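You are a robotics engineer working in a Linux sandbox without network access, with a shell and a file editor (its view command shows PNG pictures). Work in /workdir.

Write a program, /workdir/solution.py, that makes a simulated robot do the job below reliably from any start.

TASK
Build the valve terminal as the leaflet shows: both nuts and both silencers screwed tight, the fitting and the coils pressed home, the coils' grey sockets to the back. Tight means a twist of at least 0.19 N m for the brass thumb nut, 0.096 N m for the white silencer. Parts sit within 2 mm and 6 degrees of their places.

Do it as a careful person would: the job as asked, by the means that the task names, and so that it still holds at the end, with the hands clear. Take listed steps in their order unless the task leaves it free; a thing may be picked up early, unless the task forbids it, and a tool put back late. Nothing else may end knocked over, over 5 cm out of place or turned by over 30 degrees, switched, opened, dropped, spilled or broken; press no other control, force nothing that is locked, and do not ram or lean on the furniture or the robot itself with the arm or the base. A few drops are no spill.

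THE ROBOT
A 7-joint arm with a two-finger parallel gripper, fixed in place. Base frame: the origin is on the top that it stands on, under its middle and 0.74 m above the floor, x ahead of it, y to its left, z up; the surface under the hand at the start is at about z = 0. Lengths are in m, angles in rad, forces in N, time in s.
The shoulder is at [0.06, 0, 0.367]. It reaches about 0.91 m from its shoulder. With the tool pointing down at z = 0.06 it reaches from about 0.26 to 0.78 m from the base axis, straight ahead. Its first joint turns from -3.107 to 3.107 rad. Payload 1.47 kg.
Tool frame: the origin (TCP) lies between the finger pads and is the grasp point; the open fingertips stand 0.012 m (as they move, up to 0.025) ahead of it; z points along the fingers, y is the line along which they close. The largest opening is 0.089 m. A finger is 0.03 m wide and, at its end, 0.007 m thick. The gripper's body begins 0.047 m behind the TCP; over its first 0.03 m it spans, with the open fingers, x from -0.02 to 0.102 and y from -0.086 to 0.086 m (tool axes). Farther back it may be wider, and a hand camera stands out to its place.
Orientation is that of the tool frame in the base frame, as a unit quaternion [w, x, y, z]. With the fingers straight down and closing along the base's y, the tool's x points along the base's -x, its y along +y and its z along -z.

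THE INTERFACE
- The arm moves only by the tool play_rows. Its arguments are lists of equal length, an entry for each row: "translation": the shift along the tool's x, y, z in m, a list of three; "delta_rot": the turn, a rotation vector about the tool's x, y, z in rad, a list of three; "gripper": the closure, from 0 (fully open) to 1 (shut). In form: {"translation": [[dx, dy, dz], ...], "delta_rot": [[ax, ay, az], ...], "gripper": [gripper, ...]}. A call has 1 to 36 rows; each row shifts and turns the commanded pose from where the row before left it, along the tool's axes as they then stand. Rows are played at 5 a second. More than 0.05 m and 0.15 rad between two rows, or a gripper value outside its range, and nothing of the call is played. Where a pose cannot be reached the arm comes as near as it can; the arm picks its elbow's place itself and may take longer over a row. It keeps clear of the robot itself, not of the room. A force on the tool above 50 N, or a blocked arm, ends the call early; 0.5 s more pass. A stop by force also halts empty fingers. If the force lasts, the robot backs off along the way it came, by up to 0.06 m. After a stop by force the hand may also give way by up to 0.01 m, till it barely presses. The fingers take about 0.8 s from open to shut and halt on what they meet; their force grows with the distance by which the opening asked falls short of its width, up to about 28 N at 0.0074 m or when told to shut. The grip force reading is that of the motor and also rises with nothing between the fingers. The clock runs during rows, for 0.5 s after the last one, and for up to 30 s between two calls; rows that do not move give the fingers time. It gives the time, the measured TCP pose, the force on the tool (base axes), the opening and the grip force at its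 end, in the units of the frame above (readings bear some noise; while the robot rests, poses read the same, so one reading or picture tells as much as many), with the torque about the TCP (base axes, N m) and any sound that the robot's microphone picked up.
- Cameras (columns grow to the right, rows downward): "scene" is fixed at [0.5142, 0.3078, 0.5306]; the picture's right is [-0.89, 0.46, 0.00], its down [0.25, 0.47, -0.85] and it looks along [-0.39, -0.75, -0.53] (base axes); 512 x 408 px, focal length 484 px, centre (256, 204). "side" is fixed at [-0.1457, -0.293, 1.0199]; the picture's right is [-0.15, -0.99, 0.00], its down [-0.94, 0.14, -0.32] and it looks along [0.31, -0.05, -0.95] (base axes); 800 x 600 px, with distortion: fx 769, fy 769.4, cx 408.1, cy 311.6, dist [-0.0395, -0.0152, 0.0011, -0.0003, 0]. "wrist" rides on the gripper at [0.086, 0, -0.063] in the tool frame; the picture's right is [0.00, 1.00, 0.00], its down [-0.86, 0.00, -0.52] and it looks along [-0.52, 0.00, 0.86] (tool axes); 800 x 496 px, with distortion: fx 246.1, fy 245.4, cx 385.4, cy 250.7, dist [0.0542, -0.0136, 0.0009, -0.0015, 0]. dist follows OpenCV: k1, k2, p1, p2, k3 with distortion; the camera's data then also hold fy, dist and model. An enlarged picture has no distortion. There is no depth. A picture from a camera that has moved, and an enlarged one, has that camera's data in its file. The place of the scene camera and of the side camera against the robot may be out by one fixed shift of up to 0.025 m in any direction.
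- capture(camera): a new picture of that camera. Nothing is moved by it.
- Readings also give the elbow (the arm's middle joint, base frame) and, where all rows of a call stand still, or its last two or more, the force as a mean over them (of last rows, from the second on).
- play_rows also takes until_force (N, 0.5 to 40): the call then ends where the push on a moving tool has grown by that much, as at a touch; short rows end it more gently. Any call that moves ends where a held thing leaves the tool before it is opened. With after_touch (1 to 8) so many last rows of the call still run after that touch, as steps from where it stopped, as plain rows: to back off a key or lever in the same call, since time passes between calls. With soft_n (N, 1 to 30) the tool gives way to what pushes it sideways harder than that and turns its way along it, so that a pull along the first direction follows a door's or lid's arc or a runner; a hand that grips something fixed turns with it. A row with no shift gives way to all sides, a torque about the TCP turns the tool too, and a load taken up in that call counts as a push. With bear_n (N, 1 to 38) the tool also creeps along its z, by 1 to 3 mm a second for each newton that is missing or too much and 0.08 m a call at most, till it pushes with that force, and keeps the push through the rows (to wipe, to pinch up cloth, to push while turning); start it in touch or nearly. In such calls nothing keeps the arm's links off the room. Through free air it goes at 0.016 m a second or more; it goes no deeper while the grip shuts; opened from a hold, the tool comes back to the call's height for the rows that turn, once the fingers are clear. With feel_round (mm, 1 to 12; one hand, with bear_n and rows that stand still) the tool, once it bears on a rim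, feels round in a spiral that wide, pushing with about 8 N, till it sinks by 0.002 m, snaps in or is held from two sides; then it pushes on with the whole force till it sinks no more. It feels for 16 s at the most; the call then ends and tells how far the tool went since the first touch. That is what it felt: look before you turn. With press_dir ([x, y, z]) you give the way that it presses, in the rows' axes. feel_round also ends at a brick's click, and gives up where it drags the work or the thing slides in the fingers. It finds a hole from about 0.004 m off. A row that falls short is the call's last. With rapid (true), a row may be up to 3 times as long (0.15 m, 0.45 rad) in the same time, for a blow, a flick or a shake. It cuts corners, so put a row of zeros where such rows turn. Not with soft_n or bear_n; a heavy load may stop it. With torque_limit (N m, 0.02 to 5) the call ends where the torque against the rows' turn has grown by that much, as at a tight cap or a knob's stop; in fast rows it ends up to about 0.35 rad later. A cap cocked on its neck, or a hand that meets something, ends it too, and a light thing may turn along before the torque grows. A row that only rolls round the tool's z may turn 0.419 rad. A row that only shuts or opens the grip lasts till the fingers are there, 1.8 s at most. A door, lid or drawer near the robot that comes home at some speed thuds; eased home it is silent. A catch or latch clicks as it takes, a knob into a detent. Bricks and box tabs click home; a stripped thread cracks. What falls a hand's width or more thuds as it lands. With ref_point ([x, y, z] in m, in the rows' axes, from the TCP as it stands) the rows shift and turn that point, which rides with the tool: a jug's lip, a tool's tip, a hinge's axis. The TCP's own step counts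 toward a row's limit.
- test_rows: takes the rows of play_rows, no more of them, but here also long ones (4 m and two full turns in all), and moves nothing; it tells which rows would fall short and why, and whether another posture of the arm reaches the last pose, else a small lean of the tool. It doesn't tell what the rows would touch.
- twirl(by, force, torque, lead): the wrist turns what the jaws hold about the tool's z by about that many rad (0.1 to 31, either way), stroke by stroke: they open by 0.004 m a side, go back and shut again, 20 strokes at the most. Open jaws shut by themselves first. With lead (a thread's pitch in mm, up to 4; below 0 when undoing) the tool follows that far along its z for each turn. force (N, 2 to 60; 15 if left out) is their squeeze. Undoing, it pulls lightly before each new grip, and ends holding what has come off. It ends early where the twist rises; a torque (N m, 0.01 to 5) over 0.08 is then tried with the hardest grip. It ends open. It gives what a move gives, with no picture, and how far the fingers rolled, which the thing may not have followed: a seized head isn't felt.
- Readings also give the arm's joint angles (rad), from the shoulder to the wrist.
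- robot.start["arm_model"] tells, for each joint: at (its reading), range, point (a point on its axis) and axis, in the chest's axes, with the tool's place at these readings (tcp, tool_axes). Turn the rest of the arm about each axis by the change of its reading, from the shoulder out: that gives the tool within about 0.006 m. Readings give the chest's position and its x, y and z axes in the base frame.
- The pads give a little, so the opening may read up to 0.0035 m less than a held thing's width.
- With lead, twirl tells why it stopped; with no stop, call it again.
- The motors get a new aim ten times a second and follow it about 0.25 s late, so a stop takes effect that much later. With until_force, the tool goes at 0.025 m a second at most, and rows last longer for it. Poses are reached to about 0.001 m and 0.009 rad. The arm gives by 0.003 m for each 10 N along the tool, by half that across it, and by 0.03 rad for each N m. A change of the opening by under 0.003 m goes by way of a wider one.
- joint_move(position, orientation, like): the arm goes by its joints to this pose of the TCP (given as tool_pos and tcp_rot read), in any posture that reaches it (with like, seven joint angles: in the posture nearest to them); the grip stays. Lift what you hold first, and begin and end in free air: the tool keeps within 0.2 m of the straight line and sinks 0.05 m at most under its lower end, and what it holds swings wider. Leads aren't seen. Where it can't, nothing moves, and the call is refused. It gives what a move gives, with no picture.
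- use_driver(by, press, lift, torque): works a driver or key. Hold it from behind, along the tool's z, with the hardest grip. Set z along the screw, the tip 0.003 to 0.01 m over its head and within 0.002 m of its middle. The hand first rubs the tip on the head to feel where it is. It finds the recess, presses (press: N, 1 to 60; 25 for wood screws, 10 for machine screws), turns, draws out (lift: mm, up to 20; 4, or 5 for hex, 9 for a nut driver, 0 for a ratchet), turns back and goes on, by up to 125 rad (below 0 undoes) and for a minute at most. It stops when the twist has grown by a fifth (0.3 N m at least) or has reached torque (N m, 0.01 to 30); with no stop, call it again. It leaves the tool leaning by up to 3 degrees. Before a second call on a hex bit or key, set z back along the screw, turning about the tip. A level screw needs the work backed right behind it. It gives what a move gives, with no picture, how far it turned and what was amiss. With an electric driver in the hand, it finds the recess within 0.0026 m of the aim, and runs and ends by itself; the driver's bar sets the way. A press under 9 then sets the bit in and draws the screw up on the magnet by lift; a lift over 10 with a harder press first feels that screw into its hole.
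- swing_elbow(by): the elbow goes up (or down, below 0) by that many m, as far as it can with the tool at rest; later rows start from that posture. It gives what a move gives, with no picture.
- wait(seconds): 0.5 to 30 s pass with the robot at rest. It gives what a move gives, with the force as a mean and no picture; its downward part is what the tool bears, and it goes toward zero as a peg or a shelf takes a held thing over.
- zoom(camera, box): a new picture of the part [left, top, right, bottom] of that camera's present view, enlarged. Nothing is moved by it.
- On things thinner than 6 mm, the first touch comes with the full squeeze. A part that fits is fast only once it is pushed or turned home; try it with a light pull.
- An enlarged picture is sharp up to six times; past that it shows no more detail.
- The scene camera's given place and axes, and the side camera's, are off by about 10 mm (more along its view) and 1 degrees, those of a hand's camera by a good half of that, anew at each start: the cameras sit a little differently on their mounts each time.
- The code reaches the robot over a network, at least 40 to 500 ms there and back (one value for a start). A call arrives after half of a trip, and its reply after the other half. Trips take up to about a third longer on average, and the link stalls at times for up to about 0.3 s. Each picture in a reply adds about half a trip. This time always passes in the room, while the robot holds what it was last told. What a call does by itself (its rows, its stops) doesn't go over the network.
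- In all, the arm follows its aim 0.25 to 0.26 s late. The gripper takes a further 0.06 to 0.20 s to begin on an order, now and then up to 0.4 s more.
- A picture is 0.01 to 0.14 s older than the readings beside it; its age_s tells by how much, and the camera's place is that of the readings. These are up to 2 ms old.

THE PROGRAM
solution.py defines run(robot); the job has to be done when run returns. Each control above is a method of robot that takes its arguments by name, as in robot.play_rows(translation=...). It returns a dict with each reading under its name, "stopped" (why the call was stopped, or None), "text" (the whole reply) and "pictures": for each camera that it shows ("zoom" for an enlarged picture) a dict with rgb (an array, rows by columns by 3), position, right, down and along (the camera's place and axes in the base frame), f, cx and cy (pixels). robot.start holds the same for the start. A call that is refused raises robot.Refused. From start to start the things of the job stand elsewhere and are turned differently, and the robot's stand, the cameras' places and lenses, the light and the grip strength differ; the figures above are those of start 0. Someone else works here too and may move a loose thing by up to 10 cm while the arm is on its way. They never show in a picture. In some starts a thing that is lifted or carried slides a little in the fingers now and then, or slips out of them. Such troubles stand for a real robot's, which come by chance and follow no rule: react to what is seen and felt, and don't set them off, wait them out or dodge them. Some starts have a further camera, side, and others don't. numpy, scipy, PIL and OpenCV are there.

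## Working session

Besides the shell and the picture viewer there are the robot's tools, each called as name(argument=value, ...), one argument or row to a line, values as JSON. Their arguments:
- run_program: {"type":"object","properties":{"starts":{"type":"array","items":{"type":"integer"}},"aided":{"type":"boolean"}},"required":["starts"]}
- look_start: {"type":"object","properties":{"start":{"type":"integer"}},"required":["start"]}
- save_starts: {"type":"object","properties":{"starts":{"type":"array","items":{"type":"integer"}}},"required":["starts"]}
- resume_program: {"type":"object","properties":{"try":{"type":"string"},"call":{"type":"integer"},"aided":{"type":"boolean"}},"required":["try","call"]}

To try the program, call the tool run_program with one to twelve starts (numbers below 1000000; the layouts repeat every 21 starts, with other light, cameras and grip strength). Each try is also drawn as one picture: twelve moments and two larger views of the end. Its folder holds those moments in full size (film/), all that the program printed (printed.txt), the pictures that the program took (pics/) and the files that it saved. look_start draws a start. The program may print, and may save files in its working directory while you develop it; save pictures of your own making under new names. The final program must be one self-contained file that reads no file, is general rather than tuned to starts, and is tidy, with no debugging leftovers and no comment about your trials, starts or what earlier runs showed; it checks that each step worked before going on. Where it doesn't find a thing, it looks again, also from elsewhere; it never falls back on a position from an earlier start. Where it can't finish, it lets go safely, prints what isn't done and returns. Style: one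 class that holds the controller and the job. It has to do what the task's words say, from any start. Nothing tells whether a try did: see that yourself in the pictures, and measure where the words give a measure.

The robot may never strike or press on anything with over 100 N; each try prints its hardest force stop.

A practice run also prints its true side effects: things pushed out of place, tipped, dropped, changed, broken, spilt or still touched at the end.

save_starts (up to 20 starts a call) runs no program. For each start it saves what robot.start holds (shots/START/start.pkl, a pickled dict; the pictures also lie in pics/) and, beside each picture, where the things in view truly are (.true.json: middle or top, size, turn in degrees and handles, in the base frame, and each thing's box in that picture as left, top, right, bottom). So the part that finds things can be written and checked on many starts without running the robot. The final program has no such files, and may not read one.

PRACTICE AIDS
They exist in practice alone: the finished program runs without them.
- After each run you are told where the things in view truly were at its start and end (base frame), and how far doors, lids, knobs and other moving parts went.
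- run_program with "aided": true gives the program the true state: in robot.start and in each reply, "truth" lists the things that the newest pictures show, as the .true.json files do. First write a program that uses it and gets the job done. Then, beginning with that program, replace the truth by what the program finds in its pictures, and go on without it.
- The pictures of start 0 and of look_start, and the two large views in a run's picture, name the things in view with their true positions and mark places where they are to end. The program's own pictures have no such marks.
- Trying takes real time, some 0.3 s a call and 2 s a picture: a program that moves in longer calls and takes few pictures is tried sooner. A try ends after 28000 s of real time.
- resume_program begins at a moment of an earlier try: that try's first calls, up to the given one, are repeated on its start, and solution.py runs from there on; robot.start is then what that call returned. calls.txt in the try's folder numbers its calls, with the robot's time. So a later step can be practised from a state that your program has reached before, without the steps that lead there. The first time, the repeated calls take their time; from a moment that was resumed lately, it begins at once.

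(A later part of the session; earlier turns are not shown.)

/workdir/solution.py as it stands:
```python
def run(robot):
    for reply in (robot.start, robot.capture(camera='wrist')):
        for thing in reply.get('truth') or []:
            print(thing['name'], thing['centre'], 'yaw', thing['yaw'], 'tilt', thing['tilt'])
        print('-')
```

resume_program(
  try="runs/035_start29",
  call=605,
  aided=true,
)

```text
start 29: the program ran to its end; ended at 1262 s after 1 calls; force stops 0; side effects: none; picture: runs/038_start29/film.png
truly, at the start (base frame, m): green seal plate middle [0.642, 0.302, 0.018], turned -125.0 degrees; blue valve middle [0.764, 0.21, 0.029], turned -120.0 degrees; green seal plate middle [0.612, 0.258, 0.018], turned -125.0 degrees; red valve middle [0.34, 0.124, 0.029], turned 57.0 degrees; green seal plate middle [0.581, 0.213, 0.018], turned -125.0 degrees; yellow valve middle [0.458, -0.04, 0.029], turned 136.0 degrees; clamp bar middle [0.66, 0.122, 0.006], turned -152.0 degrees; black solenoid coil middle [0.315, -0.164, 0.013], turned 123.0 degrees; black solenoid coil middle [0.401, -0.151, 0.013], turned -75.0 degrees; black solenoid coil middle [0.285, 0.102, 0.013], turned 38.0 degrees; brass thumb nut middle [0.529, -0.003, 0.011], turned 98.0 degrees; brass thumb nut middle [0.369, -0.212, 0.011], turned 34.0 degrees; white silencer middle [0.241, -0.326, 0.022], turned -137.0 degrees; white silencer middle [0.45, -0.107, 0.022], turned 100.0 degrees; blue supply fitting middle [0.279, -0.113, 0.014], turned -49.0 degrees; leaflet middle [0.601, -0.196, 0.133], turned -136.0 degrees
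truly, at the end (base frame, m): green seal plate middle [0.367, 0.014, 0.032], turned -135.0 degrees; blue valve middle [0.421, 0.068, 0.062], turned -134.0 degrees; green seal plate middle [0.394, 0.041, 0.032], turned -135.0 degrees; red valve middle [0.395, 0.041, 0.062], turned -134.0 degrees; green seal plate middle [0.421, 0.068, 0.032], turned -136.0 degrees; yellow valve middle [0.368, 0.014, 0.062], turned -135.0 degrees; clamp bar middle [0.386, 0.051, 0.069], turned -135.0 degrees; black solenoid coil middle [0.436, 0.053, 0.076], turned -135.0 degrees; black solenoid coil middle [0.382, -0.001, 0.076], turned -135.0 degrees; black solenoid coil middle [0.41, 0.026, 0.076], turned -134.0 degrees; brass thumb nut middle [0.432, 0.097, 0.086], turned 102.0 degrees; brass thumb nut middle [0.338, 0.003, 0.086], turned 16.0 degrees; white silencer middle [0.325, -0.037, 0.045], turned -44.0 degrees; white silencer middle [0.472, 0.11, 0.045], turned 147.0 degrees; blue supply fitting middle [0.457, 0.074, 0.035], turned -48.0 degrees; fitting holder middle [0.193, -0.118, 0.007], turned -135.0 degrees
green seal plate [0.367, 0.014, 0.032] yaw -135.0 tilt 0
blue valve [0.421, 0.068, 0.062] yaw -134.0 tilt 0
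green seal plate [0.394, 0.041, 0.032] yaw -135.0 tilt 0
red valve [0.395, 0.041, 0.062] yaw -134.0 tilt 0
green seal plate [0.421, 0.068, 0.032] yaw -136.0 tilt 0
yellow valve [0.368, 0.014, 0.062] yaw -135.0 tilt 0
clamp bar [0.386, 0.051, 0.069] yaw -135.0 tilt 0
black solenoid coil [0.436, 0.053, 0.076] yaw -135.0 tilt 0
black solenoid coil [0.382, -0.001, 0.076] yaw -135.0 tilt 0
black solenoid coil [0.41, 0.026, 0.076] yaw -134.0 tilt 0
brass thumb nut [0.432, 0.097, 0.086] yaw 102.0 tilt 0
brass thumb nut [0.338, 0.003, 0.086] yaw 16.0 tilt 0
white silencer [0.325, -0.037, 0.045] yaw -44.0 tilt 0
white silencer [0.472, 0.11, 0.045] yaw 147.0 tilt 0
blue supply fitting [0.457, 0.074, 0.035] yaw -48.0 tilt 0
fitting holder [0.193, -0.118, 0.007] yaw -135.0 tilt 0
-
green seal plate [0.367, 0.014, 0.032] yaw -135.0 tilt 0
blue valve [0.421, 0.068, 0.062] yaw -134.0 tilt 0
green seal plate [0.394, 0.041, 0.032] yaw -135.0 tilt 0
red valve [0.395, 0.041, 0.062] yaw -134.0 tilt 0
green seal plate [0.421, 0.068, 0.032] yaw -136.0 tilt 0
yellow valve [0.368, 0.014, 0.062] yaw -135.0 tilt 0
clamp bar [0.386, 0.051, 0.069] yaw -135.0 tilt 0
black solenoid coil [0.436, 0.053, 0.076] yaw -135.0 tilt 0
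black solenoid coil [0.382, -0.001, 0.076] yaw -135.0 tilt 0
black solenoid coil [0.41, 0.026, 0.076] yaw -134.0 tilt 0
brass thumb nut [0.432, 0.097, 0.086] yaw 102.0 tilt 0
brass thumb nut [0.338, 0.003, 0.086] yaw 16.0 tilt 0
white silencer [0.325, -0.037, 0.045] yaw -44.0 tilt 0
white silencer [0.472, 0.11, 0.045] yaw 147.0 tilt 0
blue supply fitting [0.457, 0.074, 0.035] yaw -48.0 tilt 0
fitting holder [0.193, -0.118, 0.007] yaw -135.0 tilt 0
-
```

```bash
cd /workdir && cp tmp/final_keep.py solution.py && cmp solution.py tmp/final_v1.py && echo restored; ls runs/035_start29/pics | wc -l; ls runs/035_start29/pics | head -20; grep -n "zoom\|capture" runs/035_start29/calls.txt | awk -F: '{print $2}' | awk '$2>330 && $2<640' | tr '\n' ';'; echo; grep -rlE "plate" runs/*/full.txt runs/*/trace.txt 2>/dev/null | wc -l; grep -rhoE ".{0,80}plate.{0,80}tilt.{0,12}" runs/*/trace.txt runs/*/printed.txt 2>/dev/null | grep -v "tilt 0" | sort | uniq | head -20; cat dev/t_drop.py | head -70
```

```text
restored
166
000_scene.json
000_scene.png
000_side.json
000_side.png
000_wrist.json
000_wrist.png
003_zoom.json
003_zoom.png
006_zoom.json
006_zoom.png
008_zoom.json
008_zoom.png
011_zoom.json
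011_zoom.png
013_zoom.json
013_zoom.png
016_zoom.json
016_zoom.png
018_zoom.json
018_zoom.png
156 382.4 s zoom;160 387.5 s zoom;164 394.9 s zoom;173 407.0 s zoom;180 416.4 s zoom;183 419.4 s zoom;187 426.2 s zoom;197 440.0 s zoom;205 450.6 s zoom;208 453.9 s zoom;212 460.7 s zoom;224 475.6 s zoom;226 477.6 s zoom;229 480.7 s zoom;231 482.1 s zoom;235 490.8 s zoom;246 508.0 s zoom;255 519.1 s zoom;259 524.2 s zoom;263 529.2 s zoom;273 546.9 s zoom;276 550.8 s zoom;284 560.8 s zoom;288 565.8 s zoom;293 573.4 s zoom;303 590.7 s zoom;314 603.2 s zoom;317 609.3 s zoom;321 616.4 s zoom;330 632.1 s zoom;
143
import os, re
GROUPS = [('fitting', 'silencer', 'plate'), ('blue valve', 'red valve', 'yellow valve', 'bar'), ('nut', 'coil'), ('flip',)]
def ticket():
    for k in range(999):
        try: os.mkdir(f'/workdir/tmp/grp/{k}'); return k
        except FileExistsError: pass
class Clumsy(ValveTerminalJob):
    """practice only: drops parts on purpose"""
    def setup(self):
        self.rng = np.random.default_rng(int(self.lens['rgb'].sum()) + SALT)
        self.group = ORDER[ticket() % len(ORDER)]; self.left = 0; self.mode = None
    def call(self, *a, **k):
        if time.time() - self.t0 > CAP: raise SystemExit
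        return super().call(*a, **k)
    def height_seen(self, part):
        h = super().height_seen(part)
        if part.name == 'coil': self.note('TRUTH', self.snapped, [(t.get('tilt'), t['yaw'], t['centre']) for t in self.reading.get('truth') or [] if 'coil' in t['name'] and t['centre'][2] > .05])
        return h
    def drop(self, how):
        self.left -= 1; self.mode = None
        v = self.rng.normal(0, 7, 2) if how != 'hover' else self.rng.normal(0, 2.5, 2)
        self.opening = min(self.held.gap + 14, 88)
        row = self.aim[:3, :3].T @ np.r_[v, 0] / 1000
        self.note('DROP', how, self.held.name, (self.tool() @ self.held.grip)[:3, 3])
        self.play([row.tolist()] * 3, [[0, 0, 0]] * 3); self.aim = level(*3 * v) @ self.aim
        self.held.gap += 30; gap = self.held.gap - 30
        try: ValveTerminalJob.check_hold(self)
        finally: self.open_to(gap + 4)
    def pick(self, *a):
        super().pick(*a)
        self.mode = self.rng.choice(MODES) if self.left and a[1].to_seat else None
    def jump(self, pose, joints):
        if self.held and self.mode == 'lift': self.drop('lift')
        far = norm((pose - self.aim)[:3, 3]) > 30
        if self.held and self.mode == 'way' and far:
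            q = self.joints() + (joints - self.joints()) * self.rng.uniform(.3, .95)
            super().jump(self.forward(q)[0], q); self.drop('way')
        return super().jump(pose, joints)
    def glide(self, place, **o):
        if self.held and self.mode in ('above', 'way') and o.get('until_force') == 6: self.drop('above')
        return super().glide(place, **o)
    def follow_slip(self):
        if self.mode == 'hover': self.drop('hover')
        return super().follow_slip()
    def build(self):
        self.setup(); out = self.out
        if not (self.keep_trying(self.locate_manifold) and self.keep_trying(self.survey)): return
        for name, at in LEAFLET:
            mine = name in GROUPS[self.group]
            if not mine and (name == 'silencer' or self.group == 0 or (self.group == 1 and name in GROUPS[2])): continue
            self.left = DROPS if mine else 0
            if self.group == 3 and name == 'coil':
                mine = True; c = min((p for p in self.loose if p.name == 'coil'), key=self.distance_from_manifold); c.pose = turned_over('coil', c.pose)
            ok = self.keep_trying(self.mount_part, name, at, len(self.mounted))
            if mine or not ok: out.append(f'{name}:{"ok" if ok else "FAIL"}/{self.tries}')
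            if not ok:
                self.keep_trying(self.let_go)
                if name not in ('fitting', 'silencer', 'nut', 'coil'): break
_print = print
def print(*a, file=None):
    if file: _print(*a, file=file)
def run(robot):
    job = Clumsy(robot); job.t0 = t = time.time(); job.out = []
    try:
        job.build()
    except SystemExit:
        _print('CAP')
    except Exception:
        _print(traceback.format_exc()[-500:])
    finally:
```

```bash
cd /workdir && cat > tmp/mont.py <<'E'
import sys,cv2,numpy as np
run=sys.argv[1]; tiles=[]
for n in sys.argv[2:]:
    im=cv2.imread(f'/workdir/runs/{run}/pics/{int(n):03d}_zoom.png')
    k=min(480/im.shape[1],330/im.shape[0]); c=cv2.resize(im,None,fx=k,fy=k,interpolation=cv2.INTER_AREA)
    t=np.zeros((330,480,3),np.uint8); t[:c.shape[0],:c.shape[1]]=c[:330,:480]
    cv2.putText(t,n,(5,25),0,.9,(0,255,255),2); tiles.append(t)
while len(tiles)%4: tiles.append(np.zeros((330,480,3),np.uint8))
cv2.imwrite('/workdir/tmp/mont.png',np.vstack([np.hstack(tiles[i:i+4]) for i in range(0,len(tiles),4)]))
E
python3 tmp/mont.py 035_start29 180 183 187 197 205 208 212 224 226 229 231 235 246 255 259 263; grep -n -A12 "'plate': kind" solution.py | head -14; grep -rn "TRUTH" runs/*/trace.txt | head -5
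```

```text
191:    'plate': kind(3, [block((-11.5, 11.5), (-29, 29), (0, 3), 'green')]
192-                  + [hole(2.5 if abs(y) > 10 else 2.8, 3, (0, y)) for y in (-22, -10, 0, 10, 22)],
193-                  ('green', 22, (0, 0, 3), 20), 180,
194-                  [pinch(axis, width, (0, 0, 1.5), bite, by_feel)
195-                   for axis, width in ((1, 58), (0, 23)) for bite, by_feel in ((2.5, False), (.8, True))],
196-                  heights=(39, 35.8, DECK), reversible=True),
197-    'blue valve': valve('blue'),
198-    'red valve': valve('red'),
199-    'yellow valve': valve('brass'),
200-    'nut': kind(2, [rod(6.8, 0, 9.7, 'brass'), rod(12.15, 9.7, 21.7, 'brass'), hole(3.25, 21.7), hole(3.25, 0)],
201-                ('brass', 18, (0, 0, 16), 8), 0, [pinch(1, 24.7, (0, 0, 15.5), 5), pinch(2, 21.3, (0, 0, 10.7), 5)],
202-                (ON_SIDE, ON_HEAD), heights=(83, 81, 75), push=5, torque=.225),
203-    'fitting': kind(1, [rod(4.4, 0, 8.6, 'steel'), rod(7.1, 8.6, 25.4, 'steel'), rod(7, 25.4, 28.6, 'blue'),
runs/027_start7/trace.txt:158:[1118] TRUTH True [(0, -45.0, [0.443, -0.059, 0.076])]
runs/027_start7/trace.txt:178:[1216] TRUTH True [(0, -45.0, [0.443, -0.059, 0.076]), (0, -46.0, [0.47, -0.086, 0.076])]
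runs/027_start7/trace.txt:240:[1621] TRUTH True [(0, -45.0, [0.497, -0.113, 0.076]), (0, -45.0, [0.443, -0.059, 0.076]), (0, -46.0, [0.47, -0.086, 0.076])]
runs/029_start1/trace.txt:360:[1709] TRUTH True [(0, -43.0, [0.442, -0.059, 0.076])]
runs/029_start1/trace.txt:395:[1874] TRUTH True [(0, -44.0, [0.443, -0.059, 0.076]), (0, -45.0, [0.469, -0.086, 0.076])][ WARN:0@0.033] global loadsave.cpp:275 findDecoder imread_('/workdir/runs/035_start29/pics/180_zoom.png'): can't open/read file: check file path/integrity
Traceback (most recent call last):
  File "/workdir/tmp/mont.py", line 5, in <module>
    k=min(480/im.shape[1],330/im.shape[0]); c=cv2.resize(im,None,fx=k,fy=k,interpolation=cv2.INTER_AREA)
              ^^^^^^^^
AttributeError: 'NoneType' object has no attribute 'shape'
```

View /workdir/tmp/mont.png

```text
The path /workdir/tmp/mont.png does not exist. Please provide a valid path.
```

```bash
cd /workdir && ls runs/035_start29/pics/*.png | xargs -n1 basename | tr '\n' ' '; echo; grep -c zoom runs/035_start29/calls.txt; head -c 500 runs/035_start29/pics/003_zoom.json; echo; head -14 runs/035_start29/calls.txt
```

```text
000_scene.png 000_side.png 000_wrist.png 003_zoom.png 006_zoom.png 008_zoom.png 011_zoom.png 013_zoom.png 016_zoom.png 018_zoom.png 021_zoom.png 023_zoom.png 025_zoom.png 028_zoom.png 030_zoom.png 033_zoom.png 039_zoom.png 043_zoom.png 048_zoom.png 059_zoom.png 072_zoom.png 077_zoom.png 082_zoom.png 093_zoom.png 127_zoom.png 131_zoom.png 136_zoom.png 146_zoom.png 188_zoom.png 192_zoom.png 196_zoom.png 206_zoom.png 213_zoom.png 216_zoom.png 221_zoom.png 231_zoom.png 240_zoom.png 243_zoom.png 247_zoom.png 260_zoom.png 262_zoom.png 265_zoom.png 267_zoom.png 271_zoom.png 283_zoom.png 292_zoom.png 297_zoom.png 301_zoom.png 311_zoom.png 315_zoom.png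 323_zoom.png 327_zoom.png 332_zoom.png 343_zoom.png 354_zoom.png 357_zoom.png 362_zoom.png 371_zoom.png 383_zoom.png 387_zoom.png 391_zoom.png 401_zoom.png 410_zoom.png 421_zoom.png 425_zoom.png 435_zoom.png 494_zoom.png 497_zoom.png 501_zoom.png 514_zoom.png 576_zoom.png 579_zoom.png 584_zoom.png 593_zoom.png 604_zoom.png 609_zoom.png 613_zoom.png 622_zoom.png 633_zoom.png 636_zoom.png 640_zoom.png 650_zoom.png 658_zoom.png 
80
{"position": [0.4952, -0.1325, 0.4354], "right": [-0.2952, -0.9554, 0.0015], "down": [-0.9184, 0.2842, 0.2753], "along": [-0.2635, 0.0799, -0.9614], "f": 668.3, "cx": 397.3, "cy": 383.2, "age_s": 0.021}
1 0.8 s play_rows
2 4.5 s joint_move
3 4.7 s zoom
4 6.9 s joint_move
5 7.0 s zoom
6 11.0 s joint_move
7 11.1 s zoom
8 13.9 s joint_move
9 14.0 s zoom
10 16.9 s joint_move
11 17.0 s zoom
12 19.8 s joint_move
13 19.9 s zoom
14 23.0 s joint_move
```

```bash
cd /workdir && python3 tmp/mont.py 035_start29 216 221 231 240 243 247 260 262 265 267 271 283 292 297 301 311
```

```text
(no output)
```

View /workdir/tmp/mont.png

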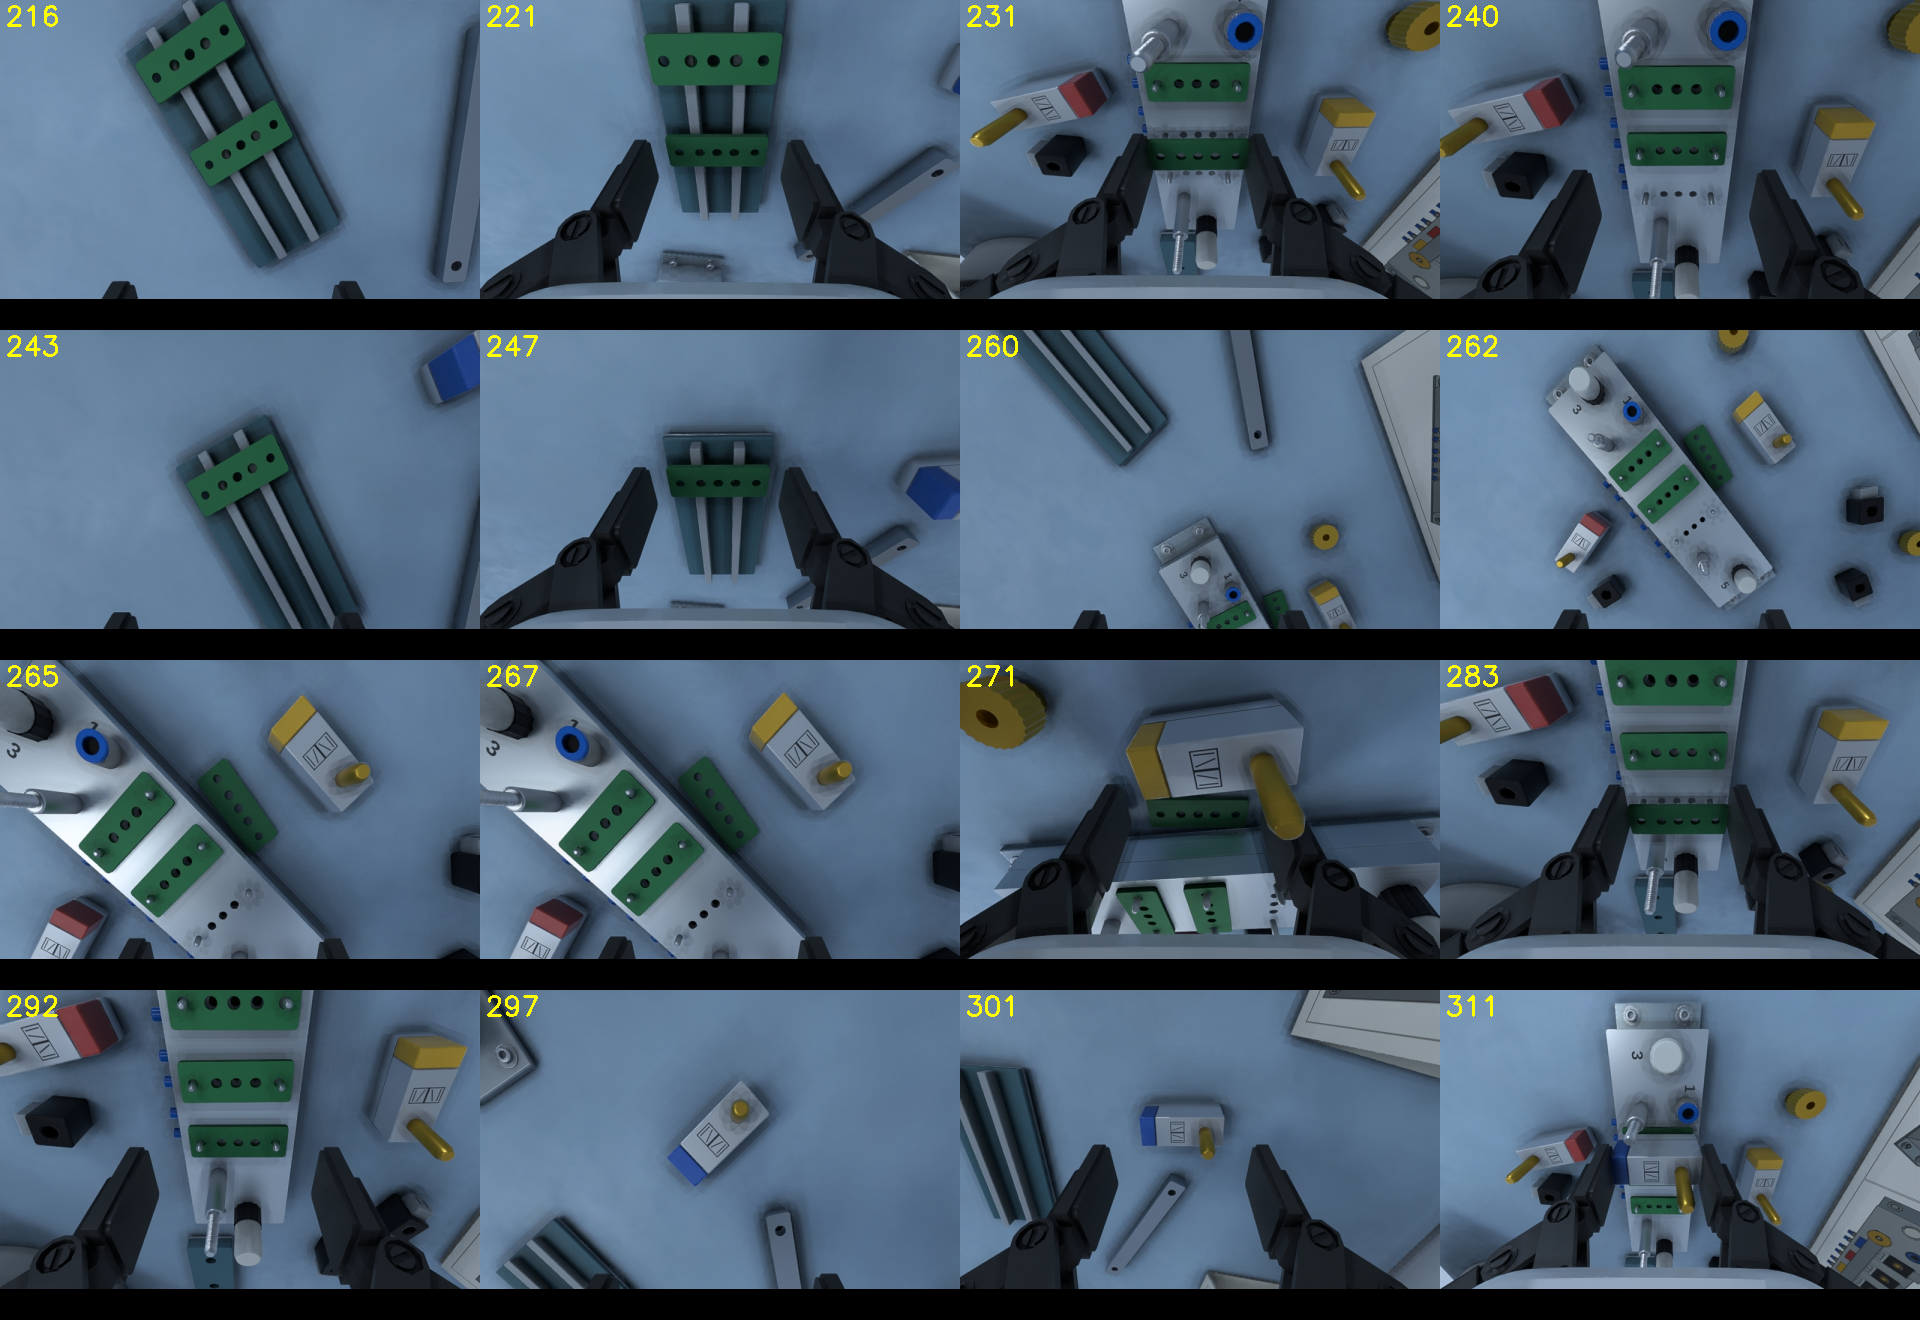

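run_program(
  starts=[43,44,47,51,54],
)

```text
start 43: the program ran to its end; ended at 1342 s after 625 calls; force stops 0; side effects: none; picture: runs/039_start43/film.png
truly, at the start (base frame, m): green seal plate middle [0.252, 0.132, 0.018], turned -42.0 degrees; blue valve middle [0.351, 0.205, 0.029], turned -54.0 degrees; green seal plate middle [0.292, 0.096, 0.018], turned -42.0 degrees; red valve middle [0.249, -0.115, 0.029], turned -158.0 degrees; green seal plate middle [0.332, 0.06, 0.018], turned -42.0 degrees; yellow valve middle [0.443, -0.283, 0.029], turned 97.0 degrees; clamp bar middle [0.509, 0.01, 0.006], turned 166.0 degrees; black solenoid coil middle [0.691, -0.144, 0.013], turned -33.0 degrees; black solenoid coil middle [0.789, -0.318, 0.013], turned -31.0 degrees; black solenoid coil middle [0.7, -0.227, 0.013], turned 176.0 degrees; brass thumb nut middle [0.78, -0.207, 0.011], turned 23.0 degrees; brass thumb nut middle [0.469, -0.442, 0.011], turned -5.0 degrees; white silencer middle [0.611, -0.128, 0.022], turned 144.0 degrees; white silencer middle [0.51, -0.249, 0.022], turned 103.0 degrees; blue supply fitting middle [0.835, -0.276, 0.014], turned 49.0 degrees; leaflet middle [0.682, 0.092, 0.133], turned -44.0 degrees
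truly, at the end (base frame, m): green seal plate middle [0.481, -0.127, 0.032], turned -45.0 degrees; blue valve middle [0.428, -0.073, 0.062], turned -44.0 degrees; green seal plate middle [0.454, -0.101, 0.032], turned -45.0 degrees; red valve middle [0.455, -0.1, 0.062], turned -44.0 degrees; green seal plate middle [0.428, -0.073, 0.032], turned -45.0 degrees; yellow valve middle [0.482, -0.127, 0.062], turned -45.0 degrees; clamp bar middle [0.446, -0.11, 0.069], turned 135.0 degrees; black solenoid coil middle [0.442, -0.058, 0.076], turned -44.0 degrees; black solenoid coil middle [0.497, -0.113, 0.076], turned -45.0 degrees; black solenoid coil middle [0.469, -0.085, 0.076], turned -45.0 degrees; brass thumb nut middle [0.398, -0.063, 0.086], turned 4.0 degrees; brass thumb nut middle [0.492, -0.156, 0.086], turned -2.0 degrees; white silencer middle [0.532, -0.17, 0.045], turned 149.0 degrees; white silencer middle [0.385, -0.023, 0.045], turned 104.0 degrees; blue supply fitting middle [0.421, -0.038, 0.035], turned -41.0 degrees; leaflet middle [0.682, 0.092, 0.133], turned -44.0 degrees
The valve terminal is built.

start 44: the program ran to its end; ended at 1443 s after 685 calls; force stops 0; side effects: none; picture: runs/039_start44/film.png
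truly, at the start (base frame, m): green seal plate middle [0.204, 0.15, 0.018], turned -41.0 degrees; blue valve middle [0.28, -0.033, 0.029], turned -109.0 degrees; green seal plate middle [0.244, 0.114, 0.018], turned -41.0 degrees; red valve middle [0.407, 0.225, 0.029], turned 136.0 degrees; green seal plate middle [0.285, 0.078, 0.018], turned -41.0 degrees; yellow valve middle [0.279, -0.133, 0.029], turned -20.0 degrees; clamp bar middle [0.572, -0.01, 0.006], turned 134.0 degrees; black solenoid coil middle [0.717, -0.256, 0.013], turned 106.0 degrees; black solenoid coil middle [0.462, 0.035, 0.013], turned -70.0 degrees; black solenoid coil middle [0.42, -0.272, 0.013], turned -39.0 degrees; brass thumb nut middle [0.357, -0.112, 0.011], turned 8.0 degrees; brass thumb nut middle [0.676, -0.158, 0.011], turned -169.0 degrees; white silencer middle [0.797, -0.252, 0.022], turned -84.0 degrees; white silencer middle [0.6, -0.142, 0.022], turned -115.0 degrees; blue supply fitting middle [0.492, -0.278, 0.014], turned 25.0 degrees; leaflet middle [0.671, 0.103, 0.133], turned -46.0 degrees
truly, at the end (base frame, m): green seal plate middle [0.481, -0.128, 0.032], turned -45.0 degrees; blue valve middle [0.427, -0.073, 0.062], turned -44.0 degrees; green seal plate middle [0.454, -0.101, 0.032], turned -45.0 degrees; red valve middle [0.455, -0.1, 0.062], turned -44.0 degrees; green seal plate middle [0.427, -0.073, 0.032], turned -45.0 degrees; yellow valve middle [0.481, -0.127, 0.062], turned -45.0 degrees; clamp bar middle [0.446, -0.109, 0.069], turned 135.0 degrees; black solenoid coil middle [0.496, -0.112, 0.076], turned -45.0 degrees; black solenoid coil middle [0.442, -0.058, 0.076], turned -44.0 degrees; black solenoid coil middle [0.469, -0.085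, 0.076], turned -44.0 degrees; brass thumb nut middle [0.398, -0.063, 0.086], turned -8.0 degrees; brass thumb nut middle [0.492, -0.156, 0.086], turned -175.0 degrees; white silencer middle [0.532, -0.17, 0.045], turned -84.0 degrees; white silencer middle [0.385, -0.023, 0.045], turned -115.0 degrees; blue supply fitting middle [0.421, -0.038, 0.035], turned 93.0 degrees; leaflet middle [0.671, 0.103, 0.133], turned -46.0 degrees
Trouble: the bar slipped out of the fingers.
Trouble: the nut slipped out of the fingers.
Trouble: the nut cannot be put on as it sits in the fingers.
The valve terminal is built.

start 47: the program ran to its end; ended at 1376 s after 629 calls; force stops 0; side effects: none; picture: runs/039_start47/film.png
truly, at the start (base frame, m): green seal plate middle [0.637, 0.361, 0.018], turned -117.0 degrees; blue valve middle [0.819, 0.229, 0.029], turned -122.0 degrees; green seal plate middle [0.612, 0.313, 0.018], turned -117.0 degrees; red valve middle [0.309, 0.326, 0.029], turned -39.0 degrees; green seal plate middle [0.587, 0.265, 0.018], turned -117.0 degrees; yellow valve middle [0.712, 0.206, 0.029], turned 81.0 degrees; clamp bar middle [0.52, 0.136, 0.006], turned 48.0 degrees; black solenoid coil middle [0.268, -0.235, 0.013], turned -15.0 degrees; black solenoid coil middle [0.227, 0.193, 0.013], turned 159.0 degrees; black solenoid coil middle [0.192, -0.264, 0.013], turned 134.0 degrees; brass thumb nut middle [0.324, 0.198, 0.011], turned -71.0 degrees; brass thumb nut middle [0.107, -0.182, 0.011], turned 28.0 degrees; white silencer middle [0.376, -0.044, 0.022], turned -42.0 degrees; white silencer middle [0.306, -0.059, 0.022], turned -96.0 degrees; blue supply fitting middle [0.171, 0.049, 0.014], turned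 -103.0 degrees; leaflet middle [0.657, -0.059, 0.133], turned -134.0 degrees
truly, at the end (base frame, m): green seal plate middle [0.368, 0.085, 0.032], turned -135.0 degrees; blue valve middle [0.422, 0.138, 0.062], turned -135.0 degrees; green seal plate middle [0.394, 0.112, 0.032], turned -135.0 degrees; red valve middle [0.395, 0.112, 0.062], turned -135.0 degrees; green seal plate middle [0.421, 0.138, 0.032], turned -135.0 degrees; yellow valve middle [0.367, 0.085, 0.062], turned -135.0 degrees; clamp bar middle [0.385, 0.121, 0.069], turned 45.0 degrees; black solenoid coil middle [0.409, 0.097, 0.076], turned -134.0 degrees; black solenoid coil middle [0.437, 0.124, 0.076], turned -134.0 degrees; black solenoid coil middle [0.382, 0.07, 0.076], turned -135.0 degrees; brass thumb nut middle [0.432, 0.167, 0.086], turned -90.0 degrees; brass thumb nut middle [0.338, 0.074, 0.086], turned 101.0 degrees; white silencer middle [0.325, 0.034, 0.045], turned 5.0 degrees; white silencer middle [0.472, 0.181, 0.045], turned -49.0 degrees; blue supply fitting middle [0.457, 0.145, 0.035], turned -148.0 degrees; fitting holder middle [0.193, -0.048, 0.007], turned -135.0 degrees
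The valve terminal is built.

start 51: the program ran to its end; ended at 1830 s after 762 calls; force stops 0; side effects: none; picture: runs/039_start51/film.png
truly, at the start (base frame, m): green seal plate middle [0.146, 0.307, 0.018], turned 0.0 degrees; blue valve middle [0.439, 0.1, 0.029], turned 146.0 degrees; green seal plate middle [0.2, 0.307, 0.018], turned 0.0 degrees; red valve middle [0.263, 0.124, 0.029], turned -8.0 degrees; green seal plate middle [0.254, 0.307, 0.018], turned 0.0 degrees; yellow valve middle [0.121, 0.429, 0.029], turned 90.0 degrees; clamp bar middle [0.395, 0.334, 0.006], turned -17.0 degrees; black solenoid coil middle [0.333, 0.258, 0.013], turned 161.0 degrees; black solenoid coil middle [0.707, 0.006, 0.013], turned -115.0 degrees; black solenoid coil middle [0.791, 0.359, 0.013], turned -32.0 degrees; brass thumb nut middle [0.431, 0.263, 0.011], turned -89.0 degrees; brass thumb nut middle [0.583, -0.042, 0.011], turned -120.0 degrees; white silencer middle [0.306, 0.054, 0.022], turned 85.0 degrees; white silencer middle [0.738, 0.306, 0.022], turned 147.0 degrees; blue supply fitting middle [0.7, 0.41, 0.014], turned 165.0 degrees; seal rest middle [0.2, 0.307, 0.008], turned 0.0 degrees
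truly, at the end (base frame, m): green seal plate middle [0.481, 0.2, 0.032], turned 0.0 degrees; blue valve middle [0.404, 0.2, 0.062], turned 1.0 degrees; green seal plate middle [0.443, 0.2, 0.032], turned 0.0 degrees; red valve middle [0.443, 0.2, 0.062], turned 0.0 degrees; green seal plate middle [0.404, 0.2, 0.032], turned 0.0 degrees; yellow valve middle [0.48, 0.2, 0.062], turned 0.0 degrees; clamp bar middle [0.443, 0.187, 0.069], turned 0.0 degrees; black solenoid coil middle [0.404, 0.221, 0.076], turned 0.0 degrees; black solenoid coil middle [0.443, 0.221, 0.076], turned 0.0 degrees; black solenoid coil middle [0.48, 0.221, 0.076], turned 0.0 degrees; brass thumb nut middle [0.376, 0.187, 0.086], turned -32.0 degrees; brass thumb nut middle [0.508, 0.187, 0.086], turned -115.0 degrees; white silencer middle [0.339, 0.206, 0.045], turned 87.0 degrees; white silencer middle [0.546, 0.206, 0.045], turned 127.0 degrees; blue supply fitting middle [0.374, 0.221, 0.035], turned -127.0 degrees; fitting holder middle [0.698, 0.17, 0.007], turned 0.0 degrees
Trouble: the nut slipped out of the fingers.
Trouble: the nut is not where it was.
Trouble: the coil slipped out of the fingers.
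The valve terminal is built.

start 54: the program ran to its end; ended at 1502 s after 738 calls; force stops 0; side effects: none; picture: runs/039_start54/film.png
truly, at the start (base frame, m): green seal plate middle [0.21, 0.053, 0.018], turned -33.0 degrees; blue valve middle [0.515, -0.08, 0.029], turned -151.0 degrees; green seal plate middle [0.255, 0.023, 0.018], turned -33.0 degrees; red valve middle [0.357, 0.228, 0.029], turned 106.0 degrees; green seal plate middle [0.3, -0.007, 0.018], turned -33.0 degrees; yellow valve middle [0.415, 0.007, 0.029], turned -171.0 degrees; clamp bar middle [0.593, -0.204, 0.006], turned -26.0 degrees; black solenoid coil middle [0.413, -0.279, 0.013], turned 69.0 degrees; black solenoid coil middle [0.471, -0.461, 0.013], turned 44.0 degrees; black solenoid coil middle [0.665, -0.542, 0.013], turned 45.0 degrees; brass thumb nut middle [0.73, -0.284, 0.011], turned 164.0 degrees; brass thumb nut middle [0.635, -0.487, 0.011], turned -168.0 degrees; white silencer middle [0.382, -0.222, 0.022], turned -152.0 degrees; white silencer middle [0.372, -0.341, 0.022], turned 47.0 degrees; blue supply fitting middle [0.653, -0.154, 0.014], turned -25.0 degrees
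truly, at the end (base frame, m): green seal plate middle [0.482, -0.198, 0.032], turned -45.0 degrees; blue valve middle [0.428, -0.144, 0.062], turned -44.0 degrees; green seal plate middle [0.455, -0.171, 0.032], turned -45.0 degrees; red valve middle [0.455, -0.171, 0.062], turned -44.0 degrees; green seal plate middle [0.428, -0.145, 0.032], turned -45.0 degrees; yellow valve middle [0.482, -0.198, 0.062], turned -45.0 degrees; clamp bar middle [0.446, -0.18, 0.069], turned -45.0 degrees; black solenoid coil middle [0.442, -0.129, 0.076], turned -45.0 degrees; black solenoid coil middle [0.469, -0.156, 0.076], turned -44.0 degrees; black solenoid coil middle [0.497, -0.183, 0.076], turned -45.0 degrees; brass thumb nut middle [0.399, -0.134, 0.086], turned 145.0 degrees; brass thumb nut middle [0.492, -0.227, 0.086], turned -161.0 degrees; white silencer middle [0.385, -0.094, 0.045], turned -152.0 degrees; white silencer middle [0.532, -0.241, 0.045], turned 74.0 degrees; blue supply fitting middle [0.421, -0.108, 0.035], turned -3.0 degrees; fitting holder middle [0.614, -0.373, 0.007], turned -45.0 degrees
Trouble: the fitting is not where it was.
Trouble: the blue valve slipped out of the fingers.
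Trouble: the fingers did not shut properly on the coil.
The valve terminal is built.
```

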